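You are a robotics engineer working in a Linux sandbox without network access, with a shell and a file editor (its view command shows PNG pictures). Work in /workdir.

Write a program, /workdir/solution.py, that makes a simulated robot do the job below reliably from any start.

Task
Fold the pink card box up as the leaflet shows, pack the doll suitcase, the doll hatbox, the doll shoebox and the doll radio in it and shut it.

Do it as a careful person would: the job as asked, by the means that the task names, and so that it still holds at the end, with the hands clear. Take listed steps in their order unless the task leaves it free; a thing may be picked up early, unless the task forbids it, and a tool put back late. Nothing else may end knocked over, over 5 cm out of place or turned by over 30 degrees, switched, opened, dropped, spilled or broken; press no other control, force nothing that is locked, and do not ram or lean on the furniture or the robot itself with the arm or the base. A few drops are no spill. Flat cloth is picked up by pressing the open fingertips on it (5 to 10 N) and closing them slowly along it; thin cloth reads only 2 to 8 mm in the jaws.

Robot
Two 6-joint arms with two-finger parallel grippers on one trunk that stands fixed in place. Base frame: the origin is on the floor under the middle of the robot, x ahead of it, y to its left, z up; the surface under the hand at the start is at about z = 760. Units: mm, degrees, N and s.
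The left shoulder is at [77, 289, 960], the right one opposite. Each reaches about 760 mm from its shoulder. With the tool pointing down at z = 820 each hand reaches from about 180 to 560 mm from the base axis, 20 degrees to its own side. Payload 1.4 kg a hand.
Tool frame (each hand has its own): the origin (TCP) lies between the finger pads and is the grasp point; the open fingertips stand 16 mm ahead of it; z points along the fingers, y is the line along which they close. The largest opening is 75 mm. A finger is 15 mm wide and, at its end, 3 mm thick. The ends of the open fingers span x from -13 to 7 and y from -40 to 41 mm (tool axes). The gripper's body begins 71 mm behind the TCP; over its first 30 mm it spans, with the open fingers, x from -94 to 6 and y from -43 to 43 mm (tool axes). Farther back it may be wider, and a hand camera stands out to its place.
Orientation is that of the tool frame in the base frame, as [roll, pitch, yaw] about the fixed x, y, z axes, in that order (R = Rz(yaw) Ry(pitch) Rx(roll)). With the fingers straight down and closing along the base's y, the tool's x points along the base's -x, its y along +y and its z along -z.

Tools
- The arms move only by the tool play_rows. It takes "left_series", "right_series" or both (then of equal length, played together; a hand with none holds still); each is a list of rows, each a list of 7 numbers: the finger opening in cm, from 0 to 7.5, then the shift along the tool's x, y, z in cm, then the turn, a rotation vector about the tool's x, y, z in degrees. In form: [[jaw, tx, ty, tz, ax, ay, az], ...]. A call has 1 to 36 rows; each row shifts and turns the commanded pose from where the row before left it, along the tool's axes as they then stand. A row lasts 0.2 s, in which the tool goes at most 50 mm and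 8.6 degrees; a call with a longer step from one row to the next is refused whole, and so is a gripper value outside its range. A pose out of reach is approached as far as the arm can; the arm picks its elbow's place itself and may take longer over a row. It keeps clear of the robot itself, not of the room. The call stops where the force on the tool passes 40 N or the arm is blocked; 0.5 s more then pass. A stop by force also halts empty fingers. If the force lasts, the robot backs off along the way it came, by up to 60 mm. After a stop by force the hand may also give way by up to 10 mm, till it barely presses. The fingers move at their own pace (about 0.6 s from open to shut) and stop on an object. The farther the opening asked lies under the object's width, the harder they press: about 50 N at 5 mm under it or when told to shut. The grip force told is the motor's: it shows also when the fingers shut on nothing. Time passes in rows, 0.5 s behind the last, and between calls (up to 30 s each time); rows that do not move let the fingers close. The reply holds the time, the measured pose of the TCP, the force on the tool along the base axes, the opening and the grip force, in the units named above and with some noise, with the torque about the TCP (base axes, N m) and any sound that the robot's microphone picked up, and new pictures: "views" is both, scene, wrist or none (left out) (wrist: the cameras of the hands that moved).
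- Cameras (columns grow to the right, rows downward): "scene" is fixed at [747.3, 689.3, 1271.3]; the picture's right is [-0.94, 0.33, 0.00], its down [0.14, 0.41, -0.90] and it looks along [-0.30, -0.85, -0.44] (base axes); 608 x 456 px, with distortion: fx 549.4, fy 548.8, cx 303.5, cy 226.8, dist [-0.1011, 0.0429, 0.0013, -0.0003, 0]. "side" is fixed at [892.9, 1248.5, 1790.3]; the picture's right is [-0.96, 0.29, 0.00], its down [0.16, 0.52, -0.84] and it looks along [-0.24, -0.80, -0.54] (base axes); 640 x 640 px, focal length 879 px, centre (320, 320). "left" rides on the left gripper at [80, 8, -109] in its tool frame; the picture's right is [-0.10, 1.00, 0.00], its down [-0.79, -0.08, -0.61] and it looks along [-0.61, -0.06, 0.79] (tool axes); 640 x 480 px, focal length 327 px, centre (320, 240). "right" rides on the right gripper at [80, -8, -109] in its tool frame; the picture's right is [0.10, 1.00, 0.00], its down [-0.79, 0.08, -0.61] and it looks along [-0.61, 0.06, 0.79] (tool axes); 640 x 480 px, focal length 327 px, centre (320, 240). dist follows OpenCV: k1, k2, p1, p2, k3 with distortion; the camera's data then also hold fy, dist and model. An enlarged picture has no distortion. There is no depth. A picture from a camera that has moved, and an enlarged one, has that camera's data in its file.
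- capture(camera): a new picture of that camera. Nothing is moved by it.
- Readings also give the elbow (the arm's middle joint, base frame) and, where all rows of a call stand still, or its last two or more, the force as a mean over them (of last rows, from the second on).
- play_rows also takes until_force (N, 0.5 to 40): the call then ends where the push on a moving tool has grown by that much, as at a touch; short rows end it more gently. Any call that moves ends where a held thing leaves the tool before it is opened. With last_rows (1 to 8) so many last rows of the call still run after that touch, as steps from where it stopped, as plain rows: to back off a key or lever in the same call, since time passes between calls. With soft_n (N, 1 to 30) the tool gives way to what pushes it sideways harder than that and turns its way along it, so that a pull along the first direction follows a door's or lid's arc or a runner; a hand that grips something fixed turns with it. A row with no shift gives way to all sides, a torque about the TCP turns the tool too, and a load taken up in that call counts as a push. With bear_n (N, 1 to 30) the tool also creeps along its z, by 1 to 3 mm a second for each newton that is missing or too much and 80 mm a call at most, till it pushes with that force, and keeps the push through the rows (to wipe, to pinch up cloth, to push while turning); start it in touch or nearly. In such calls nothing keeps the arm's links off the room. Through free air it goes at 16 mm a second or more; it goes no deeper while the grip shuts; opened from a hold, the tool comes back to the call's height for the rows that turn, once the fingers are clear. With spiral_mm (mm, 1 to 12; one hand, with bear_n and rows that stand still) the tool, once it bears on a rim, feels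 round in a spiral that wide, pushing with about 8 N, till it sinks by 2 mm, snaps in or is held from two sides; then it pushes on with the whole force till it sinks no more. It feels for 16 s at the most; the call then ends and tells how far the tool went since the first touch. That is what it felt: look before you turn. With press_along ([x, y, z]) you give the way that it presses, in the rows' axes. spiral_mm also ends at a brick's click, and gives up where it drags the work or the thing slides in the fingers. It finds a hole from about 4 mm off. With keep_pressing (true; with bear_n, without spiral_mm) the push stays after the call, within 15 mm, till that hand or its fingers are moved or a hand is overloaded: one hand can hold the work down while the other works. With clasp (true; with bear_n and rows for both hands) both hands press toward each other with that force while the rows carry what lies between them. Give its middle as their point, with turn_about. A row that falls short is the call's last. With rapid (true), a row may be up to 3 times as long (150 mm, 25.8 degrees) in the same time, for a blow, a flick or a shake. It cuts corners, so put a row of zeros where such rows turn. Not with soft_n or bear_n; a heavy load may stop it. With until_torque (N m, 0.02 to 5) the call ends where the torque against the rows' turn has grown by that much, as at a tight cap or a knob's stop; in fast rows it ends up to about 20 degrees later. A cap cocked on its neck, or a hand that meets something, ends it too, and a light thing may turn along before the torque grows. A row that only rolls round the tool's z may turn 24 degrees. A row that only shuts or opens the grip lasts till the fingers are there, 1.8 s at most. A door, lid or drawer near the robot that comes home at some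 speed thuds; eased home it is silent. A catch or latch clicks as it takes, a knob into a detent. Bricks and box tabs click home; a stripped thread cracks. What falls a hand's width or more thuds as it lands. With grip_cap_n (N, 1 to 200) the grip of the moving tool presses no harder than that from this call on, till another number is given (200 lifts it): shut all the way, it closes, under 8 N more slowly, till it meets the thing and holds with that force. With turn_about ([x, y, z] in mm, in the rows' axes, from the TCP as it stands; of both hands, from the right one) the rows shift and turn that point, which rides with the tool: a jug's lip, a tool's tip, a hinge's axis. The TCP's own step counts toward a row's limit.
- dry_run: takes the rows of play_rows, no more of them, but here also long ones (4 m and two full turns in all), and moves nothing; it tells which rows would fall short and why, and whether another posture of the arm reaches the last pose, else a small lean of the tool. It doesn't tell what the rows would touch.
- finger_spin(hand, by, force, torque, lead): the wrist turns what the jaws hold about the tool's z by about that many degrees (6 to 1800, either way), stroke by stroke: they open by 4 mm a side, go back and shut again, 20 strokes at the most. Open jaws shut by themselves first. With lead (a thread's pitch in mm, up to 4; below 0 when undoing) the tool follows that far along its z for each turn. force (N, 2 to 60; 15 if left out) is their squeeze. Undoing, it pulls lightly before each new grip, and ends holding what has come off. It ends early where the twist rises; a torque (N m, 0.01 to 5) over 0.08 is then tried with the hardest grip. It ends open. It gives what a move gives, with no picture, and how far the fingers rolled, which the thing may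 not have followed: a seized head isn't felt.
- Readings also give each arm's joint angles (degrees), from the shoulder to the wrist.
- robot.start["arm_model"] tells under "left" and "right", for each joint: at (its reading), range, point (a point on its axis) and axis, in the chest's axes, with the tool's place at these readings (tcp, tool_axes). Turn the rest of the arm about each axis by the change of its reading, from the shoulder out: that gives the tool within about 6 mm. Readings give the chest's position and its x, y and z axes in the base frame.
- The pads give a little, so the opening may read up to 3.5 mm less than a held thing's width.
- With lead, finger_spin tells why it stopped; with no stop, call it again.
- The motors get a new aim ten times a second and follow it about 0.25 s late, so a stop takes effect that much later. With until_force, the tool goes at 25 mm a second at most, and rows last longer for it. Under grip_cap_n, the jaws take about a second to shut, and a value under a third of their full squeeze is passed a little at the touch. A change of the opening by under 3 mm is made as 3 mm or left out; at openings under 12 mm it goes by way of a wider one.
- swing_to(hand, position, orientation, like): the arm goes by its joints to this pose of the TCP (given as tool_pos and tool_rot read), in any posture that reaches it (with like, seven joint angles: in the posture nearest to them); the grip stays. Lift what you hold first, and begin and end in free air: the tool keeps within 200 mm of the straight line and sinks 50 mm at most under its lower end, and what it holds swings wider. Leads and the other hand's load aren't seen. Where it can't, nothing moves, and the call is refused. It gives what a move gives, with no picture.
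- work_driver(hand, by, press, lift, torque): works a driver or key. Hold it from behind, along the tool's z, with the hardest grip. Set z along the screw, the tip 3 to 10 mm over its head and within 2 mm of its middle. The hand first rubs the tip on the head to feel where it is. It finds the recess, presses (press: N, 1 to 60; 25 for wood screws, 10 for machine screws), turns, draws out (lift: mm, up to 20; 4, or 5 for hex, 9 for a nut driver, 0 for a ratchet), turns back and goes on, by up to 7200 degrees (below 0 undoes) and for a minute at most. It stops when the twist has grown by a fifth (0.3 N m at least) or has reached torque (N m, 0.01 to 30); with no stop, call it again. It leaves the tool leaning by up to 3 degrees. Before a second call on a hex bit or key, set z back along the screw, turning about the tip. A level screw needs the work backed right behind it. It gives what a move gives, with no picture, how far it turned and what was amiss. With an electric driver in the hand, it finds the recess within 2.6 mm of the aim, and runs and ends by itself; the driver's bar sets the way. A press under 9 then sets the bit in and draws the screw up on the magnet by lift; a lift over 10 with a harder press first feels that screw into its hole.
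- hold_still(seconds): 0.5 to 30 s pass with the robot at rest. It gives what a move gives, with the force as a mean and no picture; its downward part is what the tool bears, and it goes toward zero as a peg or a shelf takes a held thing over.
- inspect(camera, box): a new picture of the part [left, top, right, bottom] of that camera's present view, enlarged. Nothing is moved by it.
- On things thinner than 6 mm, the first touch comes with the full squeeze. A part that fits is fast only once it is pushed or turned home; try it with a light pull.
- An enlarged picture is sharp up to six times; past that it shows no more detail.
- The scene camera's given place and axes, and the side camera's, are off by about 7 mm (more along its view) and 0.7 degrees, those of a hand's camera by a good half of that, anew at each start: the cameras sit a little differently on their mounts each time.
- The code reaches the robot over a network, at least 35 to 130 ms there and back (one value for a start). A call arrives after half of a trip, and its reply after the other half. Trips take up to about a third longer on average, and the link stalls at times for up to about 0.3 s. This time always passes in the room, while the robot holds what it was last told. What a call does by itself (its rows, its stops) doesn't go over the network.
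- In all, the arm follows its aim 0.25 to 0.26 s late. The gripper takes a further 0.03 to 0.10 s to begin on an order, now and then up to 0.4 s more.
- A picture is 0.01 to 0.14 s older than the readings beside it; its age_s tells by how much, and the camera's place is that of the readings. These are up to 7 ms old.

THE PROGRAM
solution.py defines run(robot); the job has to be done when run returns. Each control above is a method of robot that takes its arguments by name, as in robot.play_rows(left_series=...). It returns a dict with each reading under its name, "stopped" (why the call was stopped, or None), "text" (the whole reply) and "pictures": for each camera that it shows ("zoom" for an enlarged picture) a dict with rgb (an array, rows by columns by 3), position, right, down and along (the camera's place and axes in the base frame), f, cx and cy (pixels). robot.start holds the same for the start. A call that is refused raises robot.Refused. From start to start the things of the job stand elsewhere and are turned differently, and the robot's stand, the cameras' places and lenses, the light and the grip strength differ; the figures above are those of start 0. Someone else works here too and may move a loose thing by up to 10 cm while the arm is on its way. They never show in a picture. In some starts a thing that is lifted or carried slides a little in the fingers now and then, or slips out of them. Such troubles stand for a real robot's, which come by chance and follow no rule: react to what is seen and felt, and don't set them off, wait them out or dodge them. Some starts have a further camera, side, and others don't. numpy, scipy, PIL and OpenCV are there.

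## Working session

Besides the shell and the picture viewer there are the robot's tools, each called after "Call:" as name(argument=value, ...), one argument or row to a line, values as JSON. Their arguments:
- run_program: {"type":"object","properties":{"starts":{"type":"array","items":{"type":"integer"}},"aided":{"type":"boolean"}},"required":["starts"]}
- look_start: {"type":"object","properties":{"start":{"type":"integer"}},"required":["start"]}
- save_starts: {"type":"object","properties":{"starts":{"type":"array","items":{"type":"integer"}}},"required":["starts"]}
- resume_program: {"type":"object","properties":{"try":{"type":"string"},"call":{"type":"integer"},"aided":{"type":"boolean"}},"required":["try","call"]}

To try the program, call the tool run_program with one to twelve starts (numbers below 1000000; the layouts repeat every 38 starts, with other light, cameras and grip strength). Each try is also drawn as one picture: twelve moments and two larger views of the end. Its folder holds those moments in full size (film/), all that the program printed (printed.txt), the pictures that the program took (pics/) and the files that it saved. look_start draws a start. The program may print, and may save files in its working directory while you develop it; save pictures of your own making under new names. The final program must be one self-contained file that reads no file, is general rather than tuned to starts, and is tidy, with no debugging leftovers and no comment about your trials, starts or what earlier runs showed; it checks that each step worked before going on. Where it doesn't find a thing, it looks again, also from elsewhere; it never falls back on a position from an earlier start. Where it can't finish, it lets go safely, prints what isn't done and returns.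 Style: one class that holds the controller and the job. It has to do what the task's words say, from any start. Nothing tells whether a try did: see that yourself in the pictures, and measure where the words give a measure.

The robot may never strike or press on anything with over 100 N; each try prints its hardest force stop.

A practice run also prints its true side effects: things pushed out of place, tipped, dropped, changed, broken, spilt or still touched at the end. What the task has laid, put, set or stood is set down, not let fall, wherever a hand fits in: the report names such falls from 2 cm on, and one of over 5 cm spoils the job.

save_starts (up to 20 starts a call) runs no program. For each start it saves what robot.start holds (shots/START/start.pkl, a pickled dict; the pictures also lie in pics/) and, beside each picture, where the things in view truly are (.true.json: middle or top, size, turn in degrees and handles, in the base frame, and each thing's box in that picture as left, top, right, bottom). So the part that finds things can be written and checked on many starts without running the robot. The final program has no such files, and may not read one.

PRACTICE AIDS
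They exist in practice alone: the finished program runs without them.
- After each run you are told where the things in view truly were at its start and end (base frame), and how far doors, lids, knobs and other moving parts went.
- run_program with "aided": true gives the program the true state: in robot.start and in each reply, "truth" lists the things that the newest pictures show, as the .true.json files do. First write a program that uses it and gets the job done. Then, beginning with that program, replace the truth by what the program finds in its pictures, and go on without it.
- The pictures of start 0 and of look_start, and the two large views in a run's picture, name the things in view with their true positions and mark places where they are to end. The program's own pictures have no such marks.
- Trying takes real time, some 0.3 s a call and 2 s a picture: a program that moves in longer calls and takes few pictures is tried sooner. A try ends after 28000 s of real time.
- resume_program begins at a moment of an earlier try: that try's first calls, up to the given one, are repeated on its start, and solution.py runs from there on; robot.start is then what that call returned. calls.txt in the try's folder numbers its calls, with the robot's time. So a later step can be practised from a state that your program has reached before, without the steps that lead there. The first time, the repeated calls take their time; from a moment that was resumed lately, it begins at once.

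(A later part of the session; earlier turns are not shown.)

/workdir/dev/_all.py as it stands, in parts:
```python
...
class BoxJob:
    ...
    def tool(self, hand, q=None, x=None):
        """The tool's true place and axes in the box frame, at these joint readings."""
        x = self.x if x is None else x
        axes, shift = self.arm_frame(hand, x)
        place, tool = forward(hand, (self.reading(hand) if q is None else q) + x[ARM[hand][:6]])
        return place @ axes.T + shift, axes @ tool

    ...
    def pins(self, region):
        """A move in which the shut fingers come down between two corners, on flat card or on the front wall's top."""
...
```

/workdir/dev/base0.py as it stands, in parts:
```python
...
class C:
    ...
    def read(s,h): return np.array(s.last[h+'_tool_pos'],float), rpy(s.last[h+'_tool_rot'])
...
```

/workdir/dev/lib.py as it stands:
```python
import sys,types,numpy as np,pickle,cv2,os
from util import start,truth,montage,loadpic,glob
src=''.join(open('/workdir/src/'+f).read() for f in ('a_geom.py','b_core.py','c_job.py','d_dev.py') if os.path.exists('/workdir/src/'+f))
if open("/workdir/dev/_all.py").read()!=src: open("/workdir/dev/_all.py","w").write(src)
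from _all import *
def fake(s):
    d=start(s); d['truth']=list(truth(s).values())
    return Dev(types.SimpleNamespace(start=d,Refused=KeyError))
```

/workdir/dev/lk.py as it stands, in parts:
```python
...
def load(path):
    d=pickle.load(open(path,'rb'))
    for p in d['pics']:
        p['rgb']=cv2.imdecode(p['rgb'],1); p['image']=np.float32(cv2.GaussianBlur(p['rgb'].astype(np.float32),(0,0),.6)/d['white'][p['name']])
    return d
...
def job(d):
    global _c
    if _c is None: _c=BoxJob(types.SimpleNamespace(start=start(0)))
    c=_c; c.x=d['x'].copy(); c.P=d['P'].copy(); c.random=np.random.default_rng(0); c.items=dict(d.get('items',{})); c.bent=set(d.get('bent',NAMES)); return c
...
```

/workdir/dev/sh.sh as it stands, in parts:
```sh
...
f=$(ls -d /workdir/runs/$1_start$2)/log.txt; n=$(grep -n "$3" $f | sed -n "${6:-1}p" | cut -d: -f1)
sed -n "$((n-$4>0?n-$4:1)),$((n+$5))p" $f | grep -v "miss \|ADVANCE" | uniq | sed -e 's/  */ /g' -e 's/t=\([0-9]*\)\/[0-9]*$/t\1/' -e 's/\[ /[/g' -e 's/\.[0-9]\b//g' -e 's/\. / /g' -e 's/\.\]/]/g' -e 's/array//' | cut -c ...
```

View /workdir/m1.png

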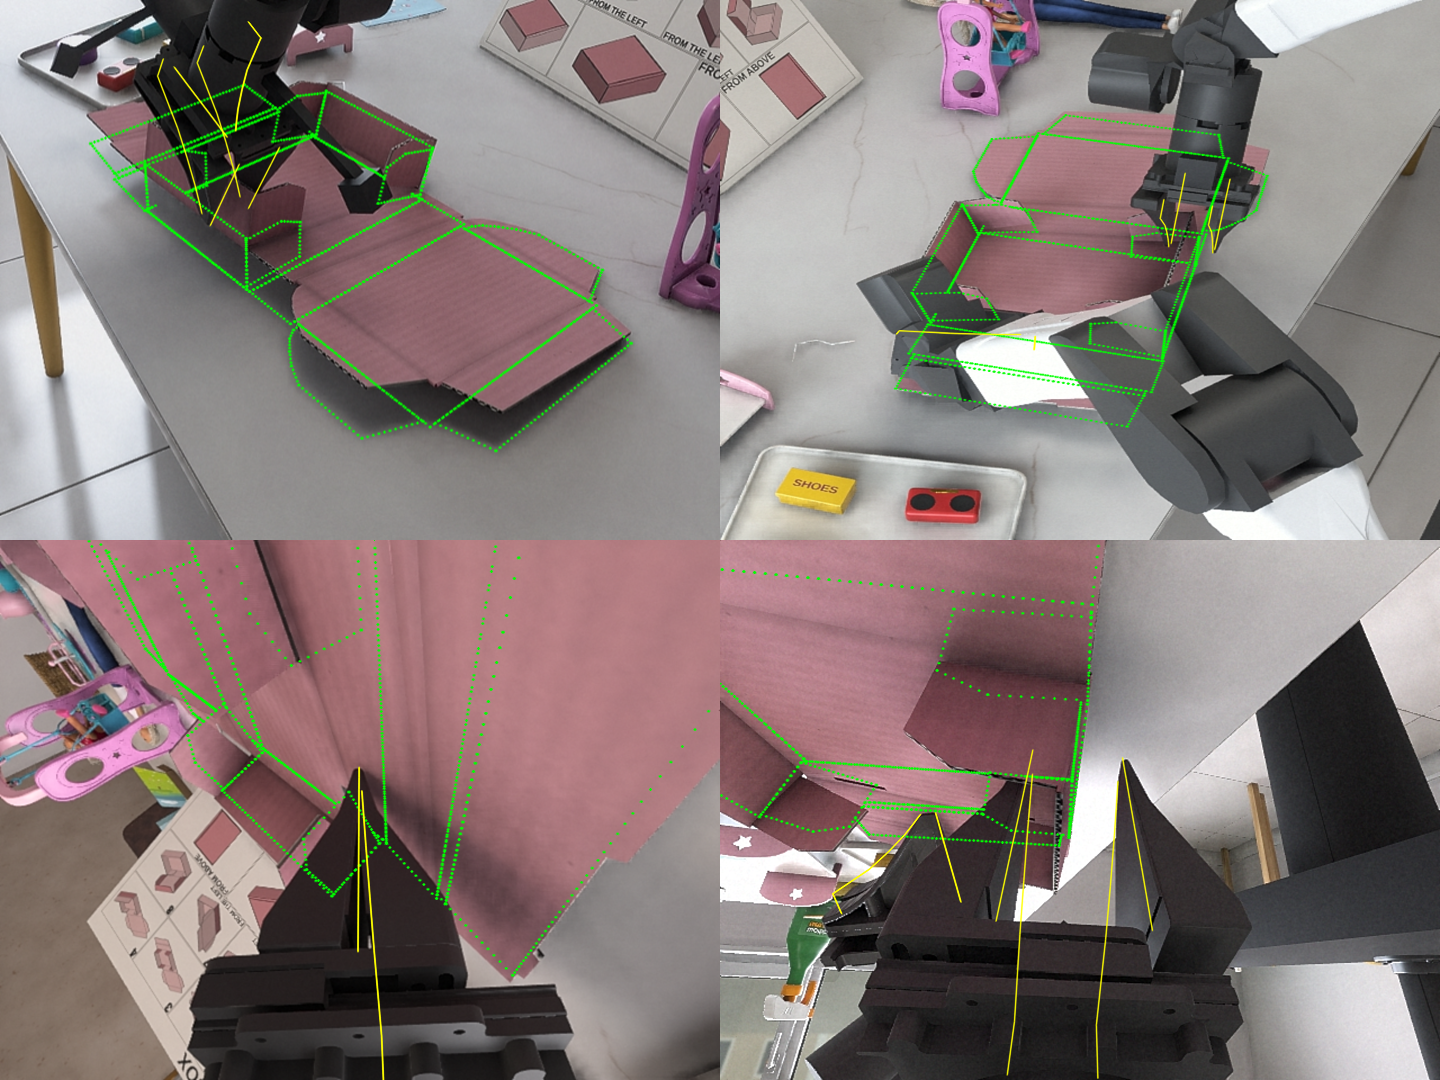

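```bash
cd /workdir/dev; grep -l "thud" ../runs/0[678]*/log.txt | xargs -n1 dirname | xargs -n1 basename | tr '\n' ' '; echo; cat > pins.py <<'E'
from lk import *
import re
rows=[]
for f in sorted(glob.glob('/workdir/runs/0[78]*_start*/log.txt')):
    L=open(f).read().split('\n'); d0=os.path.dirname(f)
    for i,l in enumerate(L):
        m=re.match(r'\s*(\d+) ([lr]) pin tip',l)
        if not m: continue
        v=[float(a) for a in re.findall(r'-?\d+\.\d*',l)][:9]
        for l2 in L[i+1:i+60]:
            m2=re.match(r'\s+look (\d+) ',l2)
            if m2: break
        else: continue
        p=f'{d0}/look{int(m2[1]):03d}.pkl'
        if not os.path.exists(p): continue
        try:
            d=pickle.load(open(p,'rb')); c=job(d); hand={'l':'left','r':'right'}[m[2]]
            A=c.tool(hand,d['pics'][0]['joints'][hand])[1]
        except Exception as e: continue
        rows.append((os.path.basename(d0),int(m[1]),hand[0],*v,*A[2]))
pickle.dump(rows,open('/tmp/pins.pkl','wb')); print(len(rows))
for r in rows:
    if r[0] in('089_start244','089_start261') and r[1] in (598,439): print(r)
E
python pins.py
```

```text
072_start25 089_start240 089_start244 089_start261 
1331
('089_start244', 598, 'l', -4.7, -93.4, -5.4, 2.9, -10.5, -7.0, 4.6, -4.3, 25.1, np.float64(-0.11442550639767197), np.float64(-0.732479804676379), np.float64(-0.6711036724880067))
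('089_start261', 439, 'l', -67.8, -95.1, -7.5, -0.0, -11.3, -9.3, -0.1, -1.4, 18.8, np.float64(0.08334420756140329), np.float64(-0.7087713352632787), np.float64(-0.700497635524254))
```

```bash
cd /workdir/dev; python - <<'E'
import pickle,numpy as np
r=pickle.load(open('/tmp/pins.pkl','rb')); v=np.array([a[3:] for a in r],float)
yz=abs(v[:,10]); xz=v[:,9]
print(np.histogram(yz,[0,.3,.4,.5,.55,.6,.65,.7,.8]))
np.set_printoptions(precision=2,suppress=True,linewidth=200)
for a in r:
    if abs(a[13])>.69 and a[5]<30: print(a[0],a[1],a[2],np.array(a[3:6]).round(),round(a[11]),np.array(a[12:14]))
E
grep -B12 -m1 thud ../runs/072_start25/log.txt | cut -c1-150; grep -n "def hand_balls" -B22 -A22 ../src/a_geom.py | cut -d- -f2- | cut -c1-170
```

```text
(array([687, 268, 186,  52,  33,  26,  36,  43]), array([0.  , 0.3 , 0.4 , 0.5 , 0.55, 0.6 , 0.65, 0.7 , 0.8 ]))
079_start3 652 l [  2. 219.  -8.] 23 [-0.13 -0.7 ]
081_start53 325 l [-43. -21.  -6.] 20 [-0.23  0.71]
081_start54 315 l [ 63. -43.  -5.] 18 [-0.25 -0.7 ]
081_start54 600 l [-12.  46.  -7.] 21 [-0.07 -0.69]
089_start240 239 l [-35. -30.  -4.] 24 [ 0.1 -0.7]
089_start244 319 l [-70. -50.  -6.] 20 [-0.09  0.73]
089_start244 598 l [ -5. -93.  -5.] 25 [-0.11 -0.73]
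089_start248 966 l [106. 208.  -6.] 22 [ 0.18 -0.7 ]
089_start258 321 l [-32. -36.  -6.] 19 [0.02 0.71]
089_start261 439 l [-68. -95.  -8.] 19 [ 0.08 -0.71]
      miss [ 0.   0.  -5.7]
931 r lead tip [13.2 10.4 57.1] err [19.  -3.4 -1.1] F [ 6.1  2.2 14.4] w 0.0  t=1168/2134
      miss [ 0.   0.  -5.5]
933 r lead tip [12.5  8.8 57. ] err [18.3 -5.   3.2] F [ 7.3  2.9 16.4] w 0.0 back=89 lid=5 flap=80 t=1169/2137
      miss [ 0.   0.  -5.4]
935 r shut_lid tip [ -4.3   6.8 102. ] err [ 0.4  0.5 -0.6] F [-1.  -0.3 -0.1] w 0.0 back=67 flap=59 box [ 286.   98. -135.] t=1172/2144
   look 52 box off [-0.   0.1  0.1] 
ADVANCE call 939 ['suitcase', 'hatbox', 'shoebox', 'radio']
      STEP suitcase
      STEP hatbox
      STEP shoebox
   chose right q [ 58.5  34.1 117.  -10.3 101.8   6.6] lean 43 at [-7.1 38.9 26. ] hold None 0s
   !! 941 ['heard: thud, thud']

def shift_by(hand, q, change):
    """How far a change of the joints takes the tool."""
    return np.linalg.norm(forward(hand, q + change)[0] - forward(hand, q)[0], axis=-1)


def joint_room(q):
    return np.minimum(q - LIMITS[:, 0], LIMITS[:, 1] - q).min(-1)


def finger_points(side, opening):
    """Corners of slices through one finger, in the tool frame."""
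    slices = ((15.5, -5, 2.2), (8, -13, 3.6), (0, -22, 5), (-13, -39, 7), (-26, -58, 12), (-45, -95, 20), (-65, -95, 23))
    return np.array([[[x, side * (opening / 2 + y), z] for x, y in ((6.5, 0), (6.5, thick), (back, thick), (back, 0))]
                     for z, back, thick in slices])


def finger_tip(side, opening):
    return TIP + np.multiply.outer(side * opening / 2, Y)


@lru_cache(64)
157:def hand_balls(opening):
    """Balls [x, y, z, radius] that outline the hand, in the tool frame."""
    balls = []
    for side in (1, -1):
        slices = finger_points(side, opening)
        for upper, lower in zip(slices[:-1], slices[1:]):
            for u in (0, .5):
                a, b, c, d = upper + u * (lower - upper)
                count = int((a[0] - d[0]) / 9) + 2
                balls += [[*p, 0] for p in np.r_[np.linspace(a, d, count), np.linspace(b, c, count)]]
    balls += [[x, y, -80, 15] for x in np.linspace(-82, -8, 5) for y in np.linspace(-30, 30, 4)]
    balls += [[-44, 0, z, 33] for z in (-110, -135, -166)]
    balls += [[x, 0, -124, 14] for x in (0, 20, 40, 60)] + [[90, 0, -117, 27]]
    return np.array(balls)


def link_balls(points, directions, side):
    """Balls that outline the wrist with its motor, the forearm and the upper arm."""
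    shares = [(3, 0, 42), (3, .5, 38), (3, 1, 38)] + [(k, u, 44) for k in (1, 2) for u in (.4, .6, .8)] + \
             [(2, 0, 52), (2, .2, 50)]
    centres = [points[..., k, :] * (1 - u) + points[..., k + 1, :] * u for k, u, _ in shares]
    centres += [points[..., 4, :] + side * out * directions[..., 4, :] for out in (45, 82)]
    return np.stack(centres, -2), np.array([radius for _, _, radius in shares] + [38, 38.])
```

```bash
cd /workdir/dev; sed -n '/^def why(/,/^def draw/p' off.py; cat t3.py; grep -n "slide from" ../runs/089_start248/log.txt | head -8 | cut -c1-140; sed -n '/def leans/,$p' ../src/b_core.py
```

```text
def why(c):
    """print why variants fail"""
    def options(hand, move, count):
        r=BoxJob.options(c,hand,move,count)
        q,room=c.joints(hand,move.places,move.axes); ok=np.nonzero(room.min(1)>5)[0][:60]
        print('  opt',hand,len(r[0]),'reach',(room.min(1)>5).sum(),'/',len(room), 'best',r[2][:1])
        if len(r[0])<12 and len(ok):
            for k,(jaw,shape) in enumerate(zip(move.jaws,move.shapes)):
                g=c.gaps(hand,q[ok,k],jaw,shape,skip=('arm',*move.skip))
                bad={n:(round(float(v.max()),1),round(float((v>(-3 if n in move.touch else 1.5)).mean()),2)) for n,v in g.items() if (v>(-3 if n in move.touch else 1.5)).mean()<.5}
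                if bad: print('     key',k,bad)
        elif len(ok)==0: print('     room per key',room.max(0).round(0))
        return r
    c.options=options
def draw(c,extra=()):
from off import *
import resource
run,s,call=sys.argv[1],int(sys.argv[2]),int(sys.argv[3])
c=real(run,s,call); c.look(); c.work(); print('rss',resource.getrusage(0).ru_maxrss//1024)
145:   slide from [ 488.2 -179.4  243.7] to [ 435.4 -299.9  343.7] tilt 0 in 14
214:   slide from [ 431.3 -301.8  343.3] to [ 517.  -136.6  613.3] tilt 0 in 12
258:   slide from [ 516.1 -137.4  613. ] to [ 420.6 -281.3  693. ] tilt 0 in 12
410:   slide from [ 420.2 -279.5  692. ] to [ 642.5 -173.1  812. ] tilt 7 in 12
486:   slide from [694.7 -90.8 820.1] to [ 445.7 -219.   900.1] tilt 7 in 13
497:   slide from [695.7 -92.8 819.6] to [ 447.  -190.3  919.6] tilt 7 in 15
504:   slide from [696.3 -93.1 819.5] to [ 447.6 -185.5  909.5] tilt 7 in 14
511:   slide from [696.3 -93.3 819.5] to [ 447.3 -235.   869.5] tilt 7 in 12
    def leans(self, most=60, count=6000):
        """Random tool axes that lean from straight down by no more than so much."""
        lean, bearing = most * np.sqrt(self.random.random(count)), self.random.uniform(0, 360, count)
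        return turn(np.c_[cos(bearing), sin(bearing), 0 * lean] * lean[:, None]) @ \
            about(Z, self.random.uniform(0, 360, count)) @ DOWN

    # ------------------------------------------------------------ looking around

    def lookouts(self, hand, low, high, steep, count=60000):
        """Random joint readings with the fingers between two corners (box frame) and the camera looking down at
        least so steeply; and the camera's axes and place at each."""
        axes = self.leans(70, count)
        places = self.random.uniform(low, high, (count, 3))
        q, room = self.joints(hand, places, axes)
        eyes, axes = places + axes @ MOUNT[hand][1], axes @ MOUNT[hand][0]
        good = (room > 7) & (axes[:, 2, 2] < -sin(steep)) & (q[:, 1] > -40)
        return q[good], axes[good], eyes[good]

    @staticmethod
    def in_sight(axes, eyes, points):
        """For each of a hand camera's poses, which points lie in the part of its picture that the hand leaves free."""
        x, y, z = np.moveaxis((points - eyes[:, None]) @ axes, -1, 0)
        return (abs(x) < .9 * z) & (y > -.68 * z) & (y < .12 * z)

    def outlooks(self, count):
        """Takes each hand to places high above the table, and then out of the fixed cameras' way. Names the camera
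        that is ready each time."""
        ground = np.array([(x, y, z) for x in range(-450, 451, 50) for y in range(-300, 451, 50) for z in (0, 150)], float)
        worth = np.exp(-(ground[:, :2] ** 2).sum(1) / 450 ** 2) * (in_room(self.x[None, BOX], ground)[0, :, 0] > 150)
        for hand in ('right', 'left'):
            self.bring({OTHER[hand]: (PARK, 75)})
            q, axes, eyes = (part[:800] for part in self.lookouts(hand, (-450, -450, 335), (450, 450, 390), 45))
            sight = self.in_sight(axes, eyes, ground) * (self.clearance(hand, q, 75) > 12)[:, None]
            fresh = np.minimum(.2 + 2 * self.in_sight(axes, eyes, card_points(self.shape())).mean(1), 1)
            for _ in range(count):
                best = (sight @ worth * fresh * np.exp(-np.linalg.norm(q - self.reading(hand), axis=1) / 250)).argmax()
                worth *= 1 - .25 * sight[best]
                fresh *= 1 - np.exp(-((eyes - eyes[best]) ** 2).sum(1) / 90 ** 2)
                self.bring({hand: (q[best], 75)})
                yield hand
        self.bring({'left': (PARK, 75)})
        yield from self.fixed

    def survey(self, count):
        return [self.shoot(name) for name in self.outlooks(count)]

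    def tiles(self, name):
        """Enlarged pictures of what a camera sees of the table around the box."""
        view = self.view(self.shoot(name))
        size, near = np.array(view.free.shape[::-1]) // (3 if name in SIDE else 4), np.linalg.norm(GROUND[..., :2] - self.x[:2], axis=-1) < 400
        near &= (lookup(view, view.free, GROUND) > .99) & (GROUND[..., 0] > BEAM[1, 0])
        corners, counts = np.unique(project(view.picture, (GROUND[near] - view.eye) @ view.axes) // size * size, axis=0, return_counts=True)
        return (self.shoot(name, [*corner, *corner + size]) for corner in corners[counts > 150])

    def calibrate(self, hand, count=4):
        """Looks at the blank from several sides and from near by, so that the estimate learns the arm's errors."""
        q, axes, eyes = self.lookouts(hand, (-170, -140, 70), (170, 140, 150), 35)
        q = q[self.in_sight(axes, eyes, card_points(self.shape())[::5]).mean(1) > .45][:200]
        q = q[self.clearance(hand, q, 75) > 30]
        apart = np.full(len(q), 1e3) - np.linalg.norm(q - self.reading(hand), axis=1)
        for _ in range(min(count, len(q))):
            best = apart.argmax()
            apart = np.minimum(apart, np.linalg.norm((q - q[best]) * [2, 1.5, 1, 1, 1.5, .6], axis=1))
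            self.bring({hand: (q[best], 75)}, margin=25)
            self.trace('calibrated', hand, round(self.study(self.shoot(hand), 2)))

    def look_around(self):
        """Finds the blank, the items and what stands around them, and learns the errors of arms and cameras."""
        first = [self.develop(name, picture) for name, picture in self.reply['pictures'].items()]
        self.fixed = {picture['name']: picture for picture in first if picture['name'] in FIXED}
        self.x[BOX] = self.find_box(first)[0][0]
        for hand in SIDE:
            self.travel(hand, [np.r_[self.reading(hand)[0], PARK[1:]]], 75)
        for count in (7, 9):
            pictures = self.survey(count)
            poses, area = self.find_box(pictures)
            if area < 1e5:
                continue
            for hand in SIDE:
                self.study_fingers(hand, pictures)
            if self.settle(poses, pictures) and self.find_items(ITEMS, pictures):
                break
        else:
            raise GivenUp("the blank or an item isn't to be seen")
        self.home = np.mean([pose[:2] for pose in self.items.values()], 0)
        self.map_room(pictures, self.find_wires(tile for name in self.outlooks(3) for tile in self.tiles(name)))
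        for hand in SIDE:
            self.calibrate(hand)
            self.bring({hand: (PARK, 75)})

    def card_shown(self, picture):
        marks = self.edge_marks(picture, self.x, 10, self.arm_mask(picture, self.x))
        return len(marks['sought']) if marks else 0

    def close_up(self, name):
        """An enlarged picture of the box from a fixed camera."""
        picture = self.fixed[name]
        axes, eye = self.camera(picture, self.x)
        pixels, size = project(picture, (card_points(self.shape()) - eye) @ axes), np.array(picture['rgb'].shape[1::-1])
        half = np.minimum(max((np.ptp(pixels, axis=0) / 2 + 35) / [4, 3]) * np.array([4, 3]), size / 2)
        middle = np.clip((pixels.min(0) + pixels.max(0)) / 2, half, size - half)
        return self.shoot(name, [*middle - half, *middle + half])

    def edge_view(self, picture):
        """A view with the card's edges, and the pixels that show neither card nor an item. Glare tells nothing."""
        view = self.view(picture)
        distance = np.percentile(np.linalg.norm(card_points(self.shape()) - self.camera(picture, self.x)[1], axis=1), 15)
        slack = round(np.clip((3 if picture['name'] in SIDE else 1.6) * picture['f'] / distance, 1, 12))
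        card = card_colour(view.image)
        glare = (picture['rgb'][..., 0] > 238) & ~card
        view.free &= grown(glare, 3, -3 - slack) == 0
        for name, pose in self.items.items():
            view.free &= card | (grown(silhouette(view, item_points(name, pose), np.zeros(48)), 3) == 0)
        return varied(weighed(view, 2 * card - 1 + glare, self.box_frame()[1], 4), edges=card_edges(view.image, slack), slack=slack,
                      bare=(view.free & ~glare) * (1 - grown(card, 3 * slack, -2 * slack)))

    def locate(self, views, panels):
        """Takes the pose near the old one at which the views bear out some panels best, and tells how well they do."""
        angles = self.angles()
        poses = np.array([self.x[BOX], climb(lambda pose: self.card_cover(views, pose, angles), self.x[BOX], [16, 16, 8], 3)[1]])
        for spread in (4, 2):
            poses = np.r_[poses, poses.repeat(6 * spread, 0) + self.random.normal(size=(12 * spread, 3)) * [spread, spread, spread / 3]]
            scores, counts = support(views, poses, np.tile(angles, (len(poses), 1)), panels)
            best = (scores + (8 + .03 * counts[0]) * (np.arange(len(poses)) == 0)).argmax()
            poses = poses[[0, scores.argmax()]]
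        if best:
            self.shift_box(poses[1])
            self.doubt(BOX, [4, 4, 1.5])
        return scores[best] / (counts[best] + 20)

    def scan(self, views, names, inertia):
        """Takes the angles of some creases that the views bear out best, if that is by more than the inertia.
        Tells by how much they beat quite different ones."""
        creases, unexplained = [NUMBER[name] for name in names], []
        panels, (least, most), old = CARRIED[:, creases].any(1), SWINGS[creases].T, self.angles()
        reach = np.where([name in ('back', 'lid') for name in names], 30, 360)
        least = np.maximum(least, old[creases] - reach)
        most = np.minimum(np.where([name in self.bent for name in names], most, 30), old[creases] + reach)
        for view in views:
            _, at, _, _, seen = edge_pixels(view.picture, *self.camera(view.picture, self.x), self.shape(), EDGES, view.free)
            taken, at = np.zeros(view.free.shape), at[seen & ~panels[EDGES[:, 0].astype(int)]].astype(int)
            taken[at[:, 1], at[:, 0]] = 1
            unexplained.append(varied(view, free=view.free & (grown(taken, view.slack + 2) == 0)))
        tried, scores = np.zeros((0, len(NAMES))), np.zeros(0)
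        for spread in (0, 7, 3) if len(names) > 1 else (0,):
            if spread:
                angles = tried[np.argsort(-scores)[:20]].repeat(15, 0)
                angles[:, creases] = np.clip(angles[:, creases] + self.random.normal(0, spread, (300, len(names))), least, most)
            else:
                shares = np.array(list(product(np.linspace(0, 1, (60, 24, 10)[len(names) - 1]), repeat=len(names))))
                angles = np.tile(old, (len(shares) + 1, 1))
                angles[1:, creases] = least + shares * (most - least)
            tried = np.r_[tried, angles]
            scores = np.r_[scores, support(unexplained, np.tile(self.x[BOX], (len(angles), 1)), angles, panels)[0]]
        best = (scores + inertia * np.exp(-((tried - old) ** 2).sum(1) / 12 ** 2) + (np.arange(len(tried)) == 0)).argmax()
        if best:
            self.forget(CREASES[creases], 4)
        self.x[CREASES] = tried[best]
        return scores[best] - scores[abs(tried - tried[best]).max(1) > 20].max(initial=-99)

    def update(self, pictures, names, others):
        """Fits the box's pose and the named creases to pictures, and other creases that clearly differ. Tells how
        well the pictures bear out the whole, and which creases are in doubt or come as a surprise."""
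        views, creases, old = [self.edge_view(picture) for picture in pictures], [NUMBER[name] for name in names], self.angles()
        self.doubt(BOX, [1, 1, .4])
        self.doubt(CREASES[[NUMBER[name] for name in others]], 1)
        self.forget(CREASES[creases], 4)
        self.locate(views, ~CARRIED[:, creases].any(1))
        if len(names) > 1:
            self.scan(views, names, 2)
        margins = {name: self.scan(views, [name], 2 if {*names} & {*carriers(name)} else 7) for name in NAMES if name in (*names, *others)}
        quality = self.locate(views, CARRIED[:, 0] | True)
        for picture in pictures:
            self.study(picture)
        doubtful = [name for name, k in zip(names, CREASES[creases]) if margins[name] < 5 or self.P[k, k] > 2 ** 2]
        return quality, doubtful or [name for name in others if name not in names and abs(self.angles() - old)[NUMBER[name]] > 20][:2]

    def idle_hands(self):
        """The hands that press on nothing."""
        return [hand for hand in SIDE if np.linalg.norm(self.force[hand]) < 3]

    def snapshots(self):
        """Pictures from the fixed cameras and the idle hands."""
        return [self.close_up(name) for name in self.fixed] + [self.shoot(hand) for hand in self.idle_hands()]

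    def vantage(self, names, pictures):
        """A picture from a new place, where a free hand sees best how some creases stand."""
        panels = CARRIED[:, [NUMBER[name] for name in names]].any(1)
        rows, best = EDGES[panels[EDGES[:, 0].astype(int)]], (0,)
        points = card_points(self.shape())[panels[CARD[:, 0].astype(int)]]
        points = points[::len(points) // 8 + 1]
        for picture in {picture['name']: picture for picture in pictures if picture['name'] in SIDE}.values():
            hand, other = picture['name'], OTHER[picture['name']]
            q, axes, eyes = self.lookouts(hand, points.mean(0) + [-200, -200, 90], points.mean(0) + [200, 200, 220], 30)
            centres, radii = self.arm_balls(other, self.reading(other), self.opening(other))
            rays = unit(points - eyes[:, None])[:, :, None]
            hidden = (np.linalg.norm(np.cross(centres[radii > 0] - eyes[:, None, None], rays), axis=-1) < radii[radii > 0] + 10).any(-1)
            merit = (self.in_sight(axes, eyes, points) & ~hidden).mean(1) ** 2 * np.exp(-np.linalg.norm(q - self.reading(hand), axis=1) / 200)
            for old in pictures:
                merit *= 1 - np.exp(-((eyes - self.camera(old, self.x)[1]) ** 2).sum(1) / 80 ** 2)
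            keep = np.argsort(-merit)[:100]
            keep = keep[self.clearance(hand, q[keep], self.jaw[hand]) > 25]
            (_, at, _, across, seen), (_, moved, *_) = (
                edge_pixels(picture, axes[keep], eyes[keep], self.shape(**{name: self.angle(name) + step for name in names}), rows,
                            np.ones(picture['rgb'].shape[:2], bool)) for step in (0, 1))
            merit = merit[keep] * (seen * np.minimum(abs(((moved - at) * across).sum(-1)), 1.2)).sum(1)
            if merit.max(initial=0) > best[0]:
                best = merit.max(), hand, q[keep[merit.argmax()]]
        if not best[0]:
            self.unpin()
            return self.survey(1) if len(self.idle_hands()) == 2 else []
        self.bring({best[1]: (best[2], self.jaw[best[1]])})
        return [self.shoot(best[1])]

    def guess_lid(self, pictures):
        """Takes the lid to stand as the card's outline in pictures suggests."""
        views, flap = [self.edge_view(picture) for picture in pictures], self.angle('flap') if self.angle('flap') < 75 else 55
        states = [self.angles(back=back, lid=lid, flap=88 if lid > 75 else flap)
                  for back, lid in ((0, 0), (30, 2), (45, 20), (50, 42), (68, 55), (88, 62), (88, 78), (88, 93))]
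        self.x[CREASES] = max(states, key=lambda angles: climb(lambda pose: self.card_cover(views, pose, angles), self.x[BOX], [6, 6, 3], 0)[0])

    def look(self, **expected):
        """Brings the estimate up to date, after a step that should have left some creases at these angles. Where
        the pictures leave a doubt, more are taken from elsewhere."""
        seated = SEATED if self.clicks > 1 else {}
        self.x[CREASES] = self.angles(**{**expected, **seated})
        fast = (*seated, *('rearL', 'rearR', 'wingL', 'wingR', 'flap') * any(map(self.packed, self.items)))
        names, others = [name for name in expected if name not in fast], [name for name in NAMES[1:] if name not in fast]
        pictures, before, quality = self.snapshots(), self.supposing(), 1
        for count, least in enumerate((.2, .1, 0, 0)):
            self.x, self.P, self.items = before.x.copy(), before.P.copy(), dict(before.items)
            if count > 1 and quality < 0:
                self.shift_box(max(self.find_box(pictures)[0], key=lambda pose: (count == 2) * cos(pose[2] - self.x[2])))
                self.forget(BOX, [6, 6, 2])
            if 'lid' in names:
                self.guess_lid(pictures)
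            quality, doubtful = self.update(pictures, names, others)
            if quality > least and (not doubtful or count > 1):
                return
            if quality > least:
                pictures += self.vantage(doubtful, pictures)
            elif count < 3:
                self.unpin()
                pictures += self.survey(1 + count)
        raise Trouble("the box isn't to be made out")
```

```bash
cd /workdir; sed -n 440,486p runs/089_start248/log.txt | grep -v "miss\|likeness" | grep "box \[\|STEP\|look\|chose" | sed -e 's/  */ /g' | cut -c1-165; echo; grep -n "STEP lid" runs/089_start240/log.txt | head -1; awk '/STEP radio/{f=1} f' runs/089_start240/log.txt | grep "STEP\|TROUBLE\|item \|slide from\|thud" | sed -e 's/  */ /g' | uniq | cut -c1-130 | head -70
```

```text
939 r haul tip [-19.7 -62.1 32.5] err [-1.5 -1.5 1.3] F [-2.2 2.9 -0.1] w 2.2 box [ 624. -202. 83.] t=1205/3136
942 r haul tip [ 31.6 -70.4 31.7] err [-1.9 -1.4 0.6] F [-4.7 5.2 -0.1] w 2.2 box [ 645. -165. 93.] t=1207/3143
947 r haul tip [ 33.8 -72. 24.3] err [ 0.8 -5.6 2.4] F [-1.3 -0.9 0.8] w 2.2 back=1 box [ 650. -164. 93.] t=1209/3151
 look 57 n4 q48 off [ 1.3 -5.4 -0.4] wingL:92/96 
 STEP wingR ajar
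 chose right q [ 6.8 33.1 108. 17.7 94.2 1.5] lean 20 at [-91.1 185.3 26.3] hold (array([111.7, 209.4, 15.9]), 46) 3s
 look 58 n4 q47 off [ 1.6 -5.6 -0.5] 
971 r tip tip [-26.9 180.2 143. ] err [1. 0.1 2.2] F [-2.8 3.7 -1.6] w 2.2 lid=-1 wingR=45 wingL=92 box [ 649. -135. 92.] t=1240/3222
973 r tip tip [-94.3 178.9 12.6] err [-2.6 -1.3 0.3] F [ 0.4 -2.7 2.2] w 2.2 lid=-0 wingR=0 box [ 650. -166. 92.] t=1244/3239
978 l unpin tip [104.6 208.1 29.4] err [ 2.3 2.9 -5.3] F [ 0.4 0.3 -1.8] w 0.0 lid=-2 wingR=7 box [ 644. -163. 92.] t=1250/3253
 look 59 n4 q20 ['wingR'] off [ 6.5 -3.6 -1.5] wingR:61/7 wingL:85/92 
 look 60 n5 q2 ['wingR'] off [-75.4 -65.7 -8.5] flap:47/36 wingR:63/-1 wingL:85/92 lid=1 flap=36 wingR=-1 box [ 726. -101. 99.]
 look 61 n11 q13 off [ -1.2 -11.4 -0.2] wingR:14/7 flap=38 wingR=7 box [697. -82. 100.]
 STEP wingR
 chose left q [ 37.5 53.3 73. 33.3 101. 47.8] lean 23 at [109.5 203.1 20.6] hold (array([-32.1, 194.2, 19.1]), 27) 1s
 look 62 n4 q43 off [ 2.1 -7.2 0.6] wingR:15/7 
 look 63 n3 q34 off [ 2.7 -4.2 0.9] wingR:95/95 
 STEP back wall
 STEP back wall
 STEP back wall

687:      STEP lid
 STEP radio
 item radio True [649. 97. 42. 4.] off [5. 7.] 1 z 772.0 tilt 0
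 item radio True [649. 97. 43. 4.] off [5. 7.] 2 z 772.0 tilt 0
 item radio True [643. 111. 60. 4.] off [7. 9.] 1 z 772.0 tilt 0
TROUBLE the left arm was stopped: stopped in row 9 (left hand): the held thing left the tool; the commanded pose is now the measur
 STEP shoebox
 STEP radio
 item radio True [641. 108. 61. 4.] off [5. 6.] 2 z 772.0 tilt 0
 item radio True [645. 106. 61. 4.] off [9. 4.] 2 z 772.0 tilt 0
 item radio True [ 379.8 -177.5 713.5 3.5] off [ 5.8 10.5] 0 z 771.0 tilt 0
 STEP shoebox
 item shoebox True [729. 150. 29. 4.] off [10. 7.] 0 z 773.0 tilt 0
 item shoebox False [682.1 135.2 29. 4. ] off [-40.9 -8.8] 3 z 773.0 tilt 0
 item shoebox True [729. 150. 25. 4.] off [6. 6.] -1 z 773.0 tilt 0
TROUBLE the shoebox was not in its place
 STEP shoebox
 item shoebox True [731. 146. 25. 4.] off [8. 2.] -1 z 773.0 tilt 0
 item shoebox True [709.4 138.6 -59. 4. ] off [ 4.4 -1.4] -86 z 773.0 tilt 0
 item shoebox True [715.4 146.6 26. 4. ] off [10.4 6.6] -1 z 773.0 tilt 0
 STEP shoebox
 item shoebox True [714.4 143.6 26. 4. ] off [9.4 3.6] -1 z 773.0 tilt 0
 item shoebox True [723.3 148.2 25. 4. ] off [12.3 6.2] -1 z 773.0 tilt 0
 item shoebox True [723.3 149.2 26. 4. ] off [12.3 7.2] 0 z 773.0 tilt 0
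 STEP shoebox
 item shoebox True [719.3 148.2 26. 4. ] off [8.3 6.2] 0 z 773.0 tilt 0
 item shoebox False [674.3 140.4 26. 4. ] off [11.3 64.4] -9 z 773.0 tilt 0
 item shoebox True [659.3 100.4 38. 4. ] off [-3.7 24.4] 3 z 773.0 tilt 0
 item shoebox True [659.3 100.4 39. 4. ] off [-3.7 24.4] 4 z 773.0 tilt 0
 STEP shoebox
 item shoebox True [671.3 80.4 36. 4. ] off [8.3 4.4] 1 z 773.0 tilt 0
 item shoebox True [671.3 80.4 35. 4. ] off [8.3 4.4] 0 z 773.0 tilt 0
 item shoebox True [670.3 80.4 35. 4. ] off [7.3 4.4] 0 z 773.0 tilt 0
 item shoebox False [670.3 80.4 35. 4. ] off [ 57.3 -57.6] 2 z 773.0 tilt 0
 item shoebox True [622.3 146.4 33. 4. ] off [9.3 8.4] 0 z 773.0 tilt 0
TROUBLE the fingers missed the shoebox
 STEP shoebox
 item shoebox True [622.3 146.4 32. 4. ] off [9.3 8.4] -1 z 773.0 tilt 0
 item shoebox True [623.3 148.4 32. 4. ] off [10.3 10.4] -1 z 773.0 tilt 0
 item shoebox True [617. 146. 35. 4.] off [5. 6.] 1 z 773.0 tilt 0
TROUBLE the left arm was stopped: stopped in row 8 (left hand): the held thing left the tool; the commanded pose is now the measur
 STEP shoebox
 item shoebox True [620. 148. 33. 4.] off [8. 8.] -1 z 773.0 tilt 0
 item shoebox True [620. 149. 33. 4.] off [8. 9.] -1 z 773.0 tilt 0
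 item shoebox True [ 307.8 -146.8 675. 22.5] off [ 4.8 10.2] 1 z 790.0 tilt 0
 STEP lid
TROUBLE the right arm would fall short: row 15 (row 15: the arm would meet the robot's body; short by 6.0 mm and 0.0 degrees; no c
 STEP lid
 slide from [ 281.7 -232. 666.9] to [393.4 -91.3 906.9] tilt 7 in 12
TROUBLE the right arm would fall short: row 1, 2, 3, 6, 7, 8, 9 (row 1: the arm would meet the robot's body; short by 6.0 mm and 0
 STEP lid
 slide from [ 281.3 -232.5 666.7] to [379.9 -56.8 906.7] tilt 7 in 12
TROUBLE the right arm would fall short: row 2, 3 (row 2: the arm would meet the robot's body; short by 21.0 mm and 0.0 degrees; an
 STEP lid
 slide from [ 281.5 -232.4 666.8] to [401.6 -41.2 876.8] tilt 7 in 15
TROUBLE the right arm would fall short: row 3, 4, 5, 6, 7, 8, 9, 10, 11, 12, 13, 14, 15, 16, 18, 19, 20, 21, 22 (row 3: the arm wo
 STEP lid
 slide from [ 281.6 -232.2 666.8] to [ 335. -191.1 696.8] tilt 7 in 3
 STEP lid
 slide from [ 336.4 -193.9 696.7] to [361.5 -66. 936.7] tilt 7 in 12
 STEP lid
TROUBLE the hand finds no footing on the lid
 STEP lid
TROUBLE the box has no place where the arms reach it
 STEP lid
TROUBLE the box isn't as it was
 STEP lid
 slide from [331.2 -24.2 938.1] to [ 395.6 -50.1 1258.1] tilt 7 in 4
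 STEP lid
 !! 1930 ['heard: thud, thud']
TROUBLE the left arm would fall short: row 1, 3, 7, 8, 12, 14, 15, 16, 17, 23, 25, 27, 30, 31 (row 1: the arm would meet the other
```

```bash
cd /workdir; awk '/STEP lid/{n++} n>=6' runs/089_start240/log.txt | grep -v "miss \|likeness\|ADVANCE" | sed -e 's/  */ /g' -e 's/t=\([0-9]*\)\/[0-9]*$//' -e 's/\[ /[/g' -e 's/\.[0-9]\b//g' -e 's/\. / /g' -e 's/\.\]/]/g' -e 's/array//' | cut -c1-150 | awk 'NR<=22 || /look|TROUBLE|STEP|slide|thud|chose|box \[|back=/' | head -75
```

```text
 STEP lid
 STEP lid
 STEP lid
 slide from [281 -232 666] to [379 -56 906] tilt 7 in 12
 chose right q [-2 13 134 25 86 -40] lean 4 at [95 -28 35 ] hold None 0s
TROUBLE the right arm would fall short: row 2, 3 (row 2: the arm would meet the robot's body; short by 21 mm and 0 degrees; another posture of the arm
 look 75 n4 q46 off [-2 0 -0] top:81/92 inner:99/87 flap:53/46 
 STEP lid
 STEP lid
 STEP lid
 slide from [281 -232 666] to [401 -41 876] tilt 7 in 15
 chose right q [-3 13 135 25 86 -41 ] lean 4 at [95 -30 35 ] hold None 0s
TROUBLE the right arm would fall short: row 3, 4, 5, 6, 7, 8, 9, 10, 11, 12, 13, 14, 15, 16, 18, 19, 20, 21, 22 (row 3: the arm would meet the robot's
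 look 76 n4 q45 off [-1 0 -0] top:81/92 inner:99/87 flap:53/46 
 STEP lid
 STEP lid
 STEP lid
 slide from [281 -232 666] to [335 -191 696] tilt 7 in 3
 chose right q [-7 -2 151 29 87 44] lean 1 at [4 -69 43 ] hold None 0s
 look 77 n4 q44 off [-1 0 -0] top:81/92 inner:99/87 flap:53/46 
1488 r haul tip [4 -70 26] err [-0 -1 -1] F [0 -0 0] w 36 
1490 r lead tip [3 -70 26] err [-0 -1 -0] F [-1 0 -1] w 36 
1494 r haul tip [8 -69 29] err [3 1 0] F [1 1 -0] w 8 box [282 -243 -54] 
1497 r haul tip [41 7 27] err [1 -1 -1 ] F [-1 -2 -0] w 8 box [333 -203 -23] 
1502 r haul tip [37 9 28] err [1 -2 -0] F [-0 -1 -0] w 8 box [332 -201 -23] 
 look 78 n4 q43 off [-0 -0 -0] top:81/92 inner:99/88 flap:53/46 
 STEP lid
 STEP lid
 STEP lid
 slide from [336 -193 696] to [361 -66 936] tilt 7 in 12
 chose right q [7 24 121 11 59 -56 ] lean 34 at [95 37 35 ] hold None 0s
 look 79 n4 q46 off [-0 -0 -0] top:81/92 inner:99/88 flap:53/46 
1526 r haul tip [92 54 34] err [-1 -4 -2] F [1 -0 -0] w 1 box [348 -137 -53] 
1529 r haul tip [54 20 34 ] err [-3 -2 -3 ] F [0 -0 0] w 1 box [337 -116 -82] 
1534 r lead tip [57 21 34] err [-2 -3 -3] F [-1 -2 0] w 1 box [340 -116 -83] 
1536 r haul tip [62 25 22] err [-1 -2 -1] F [-1 -1 -0] w 1 box [343 -113 -83] 
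 look 80 n4 q40 off [-0 0 0] top:81/92 inner:99/88 flap:53/46 
 chose left q [62 53 66 61 89 -23] lean 1 at [-52 -69 43 ] hold None 1s
 look 81 n4 q41 off [-0 0 0] top:81/92 inner:99/88 flap:53/46 
1563 l haul tip [-51 -71 30] err [1 1 25] F [-0 -1 11] w 8 top=93 back=46 
1566 l haul tip [-85 -41 31] err [19 -8 27] F [2 -4 14] w 8 box [334 -112 -114] 
1569 l haul tip [-106 31 29] err [20 3 25] F [-1 -4 10] w 8 box [362 -95 -143] 
1576 l lead tip [-108 31 28] err [34 6 27] F [2 -3 10] w 8 box [361 -93 -143] 
1578 l haul tip [-117 35 30] err [30 10 15] F [-0 -2 5] w 8 box [363 -83 -144] 
1581 l let_go tip [-58 -93 57] err [0 0 -2] F [0 -0 -1] w 35 top=92 back=42 box [353 -65 -141] 
 look 82 n4 q48 off [-0 0 0] top:81/92 inner:99/87 flap:53/46 
 STEP lid
 STEP lid
 STEP lid
 chose right q [1 39 72 63 53 -33] lean 35 at [-2 194 143] hold (([-32, -77, 64]), 50) 1s
 look 83 n4 q52 off [-0 0 0] top:81/92 inner:99/87 flap:53/46 lid=19
1609 r shut_lid tip [-1 17 107] err [0 5 7] F [-0 3 8] w 0 back=91 lid=42 wingL=78 
 look 84 n3 q43 off [-0 1 -0] top:81/92 inner:99/87 flap:53/46 rearR:92/96 rearL:92/96 
1628 r step_on tip [-4 13 108] err [-2 22 3] F [1 4 2] w 73 rearL=109 box [351 -61 -140] 
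1630 r step_on tip [-5 -2 107] err [-3 17 0] F [1 6 4] w 73 top=95 inner=85 rearL=101 box [341 -49 -140] 
TROUBLE the hand finds no footing on the lid
 look 85 n4 q40 off [-0 1 -0 ] top:81/95 inner:99/85 back:92/91 lid:40/41 flap:53/46 rearR:92/100 rearL:92/100 
 STEP lid
 STEP lid
 STEP lid
TROUBLE the box has no place where the arms reach it
1672 r withdraw tip [-10 59 89 ] err [-0 1 0] F [0 -0 0] w 73 rearL=100 box [341 -47 -140] 
1675 r withdraw tip [-0 73 169] err [0 3 -0] F [0 -0 -1] w 73 back=72 lid=28 rearR=99 box [326 -32 -142] 
 look 86 n4 q19 off [-0 1 0] top:81/94 inner:99/85 flap:53/46 rearR:92/99 rearL:92/99 
 look 87 n8 q13 ['back'] off [-0 1 0] top:81/94 inner:99/85 back:65/48 lid:40/22 flap:53/46 back=48 lid=22 rearR=94 rearL=94
 look 88 n9 q1 ['lid'] off [-0 0 0] top:81/94 inner:99/85 back:76/48 lid:13/22 flap:53/46 
 STEP lid
 chose right q [17 30 78 64 67 21] lean 21 at [-13 112 175] hold (([22, -75, 64]), 50) 1s
 look 89 n4 q48 ['back'] off [-0 0 0] top:81/94 inner:99/85 flap:53/48 back=45 flap=48
TROUBLE the box isn't as it was
 look 90 n4 q50 off [-0 0 0] top:81/94 inner:99/85 back:46/45 lid:20/21 flap:53/48 
 STEP lid
 STEP lid
 STEP lid
 slide from [331 -24 938] to [395 -50 1258] tilt 7 in 4
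```

```bash
cd /workdir; f() { sed -e 's/  */ /g' -e 's/t=\([0-9]*\)\/[0-9]*$//' -e 's/\[ /[/g' -e 's/\.[0-9]\b//g' -e 's/\. / /g' -e 's/\.\]/]/g' -e 's/array//' | cut -c1-135; }; sed -n 672,712p runs/089_start240/log.txt | grep -v "miss \|likeness\|ADVANCE" | f | head -24; echo ...; awk '/slide from \[331/{f=1} f' runs/089_start240/log.txt | grep -v "miss \|likeness\|ADVANCE" | f | awk '/look|TROUBLE|STEP|slide|thud|chose|box \[|back=|lid=/' | head -32
```

```text
1349 l lead tip [24 404 37] err [0 -0 1 ] F [-7 -2 1] w 60 
1351 l lead tip [27 411 17] err [2 1 4] F [-1 -1 0] w 60 
1353 l lead tip [27 409 15] err [2 0 5] F [0 0 -0] w 60 
1356 l carry tip [14 396 75] err [-2 -1 -4] F [3 2 0] w 29 
 look 68 n4 q34 off [-0 0 -0] 
1366 l set_down tip [-46 -21 101] err [0 -0 0] F [-3 1 -1 ] w 29 
1368 l lead tip [-47 -20 100] err [0 -0 0] F [0 -0 0 ] w 29 
1370 l set_down tip [-47 -19 33] err [-0 1 0] F [-0 -0 1] w 29 
1373 l set_down tip [-46 -17 95 ] err [0 2 -5] F [-3 0 -0] w 41 
 item shoebox True [307 -146 675 22] off [4 10] 1 z 790 tilt 0
 STEP lid
 STEP lid
 chose left q [21 54 62 42 56 -11 ] lean 39 at [1 255 73] hold (([-35, -76, 63]), 50) 1s
 look 69 n4 q44 off [-0 0 -0] 
1384 r lead tip [-34 -68 58] err [-1 -1 -1] F [-0 -0 1] w 0 
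1386 r pin tip [-33 -67 48] err [-1 -2 -1] F [-1 -3 17] w 0 front=91 top=86 inner=93 
1388 l shut_lid tip [3 247 58] err [0 0 -0] F [0 0 1] w 0 
1392 l shut_lid tip [4 17 109] err [2 4 9] F [-0 2 6] w 0 back=91 lid=41 
1394 l shut_lid tip [8 14 105] err [6 15 11] F [-1 5 7] w 73 top=90 inner=89 box [350 -177 -37] 
 look 70 n3 q35 off [-1 0 -0] top:81/90 inner:99/89 
1399 l step_on tip [7 18 105] err [4 22 17] F [-7 9 8] w 73 rearR=96 wingL=79 
1401 l stand tip [10 66 80] err [1 22 14] F [-2 7 11] w 73 rearR=99 
 stand 64 [12 86 70] [5 18 103]
1403 l step_on tip [7 19 106] err [4 17 7] F [-4 3 1] w 73 
...
 slide from [331 -24 938] to [395 -50 1258] tilt 7 in 4
 chose left q [37 31 104 43 93 73] lean 4 at [-50 -69 43] hold None 1s
 look 91 n4 q45 off [-0 0 0] top:81/94 inner:99/85 flap:53/48 
1733 l haul tip [-104 -10 26] err [0 -4 -2] F [1 -3 -0] w 8 box [362 -38 -171] 
1736 l haul tip [-120 33 27] err [-0 -4 -1] F [1 -3 -0] w 8 box [390 -53 179] 
1741 l lead tip [-119 36 26] err [-1 -3 -2 ] F [1 -4 0 ] w 8 box [392 -55 179] 
1743 l haul tip [-117 42 29] err [-1 -1 0] F [-1 1 0] w 8 box [393 -59 179] 
 look 92 n4 q40 off [-0 0 -0] top:81/93 inner:99/86 flap:53/48 
 STEP lid
 chose right q [-5 15 108 47 63 17 ] lean 25 at [-0 188 146] hold (([-8, -78, 63]), 47) 1s
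 look 93 n4 q48 off [-0 0 -0] top:81/93 inner:99/86 flap:53/48 lid=20
1768 r shut_lid tip [5 16 108] err [1 4 8] F [-0 4 10] w 0 back=91 lid=42 
 look 94 n3 q43 off [-0 1 -0] top:81/93 inner:99/86 flap:53/48 rearR:92/101 rearL:93/101 rearR=101 rearL=101
1803 l shut_lid tip [-3 -118 72] err [1 -2 -3] F [-1 0 -0] w 0 front=89 rearR=109 rearL=110 box [397 -29 179] 
1805 r stand tip [17 33 77] err [-2 2 5] F [0 3 4] w 74 rearR=107 rearL=107 box [398 -23 178] 
 look 95 n3 q37 off [-1 1 -0 ] top:81/93 inner:99/86 lid:43/41 flap:47/48 rearR:92/107 rearL:93/107 
 look 96 n3 q40 off [-1 1 0 ] top:81/93 inner:99/86 rearR:92/107 rearL:92/107 
1821 r stand tip [16 51 75] err [-4 19 3] F [0 13 16] w 73 flap=57 rearR=106 box [404 -5 -177] 
1827 l lead tip [-4 -46 54] err [4 1 -4] F [2 -6 -0] w 0 flap=120 box [404 8 -170] 
1835 r stand tip [13 34 82] err [-7 7 20] F [2 13 27] w 73 flap=130 rearR=108 box [405 16 -170] 
1845 r shut_lid tip [5 -4 89] err [1 6 -9] F [-2 -0 0 ] w 74 back=88 lid=31 rearR=95 rearL=95 box [394 35 -176] 
 look 97 n4 q38 off [-0 0 -0] top:81/93 inner:99/86 lid:30/31 flap:75/73 rearR=94 rearL=94
1851 r step_on tip [8 -9 84] err [5 4 -8] F [2 2 -0] w 74 back=62 lid=24 box [402 140 171] 
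1853 r stand tip [32 45 53] err [11 13 -18] F [2 1 0] w 74 back=59 
1855 r step_on tip [6 -3 94] err [2 5 -9] F [-0 0 -0] w 74 back=60 
1857 r step_on tip [7 -20 101] err [4 5 -8] F [2 2 0 ] w 74 lid=23 flap=71 box [404 152 171] 
1859 r step_on tip [7 -25 94] err [4 5 -7] F [1 1 2 ] w 74 flap=69 box [404 159 171] 
1861 r stand tip [32 29 63] err [11 13 -17] F [-0 0 0] w 74 back=59 
 look 98 n3 q-22 ['lid', 'flap'] off [-29 -117 -11] top:81/93 inner:99/86 back:89/59 lid:40/23 flap:1/69 
 look 99 n3 q-31 off [-31 -128 -9] top:81/93 inner:99/86 back:89/59 lid:40/22 flap:1/58 flap=58 box [404 162 171]
1879 r stand tip [32 49 36] err [11 34 -44 ] F [-0 -0 -0] w 74 back=51 
1893 r stand tip [24 31 23] err [3 20 -47] F [1 3 0] w 74 back=62 lid=24 flap=60 box [403 164 171] 
```

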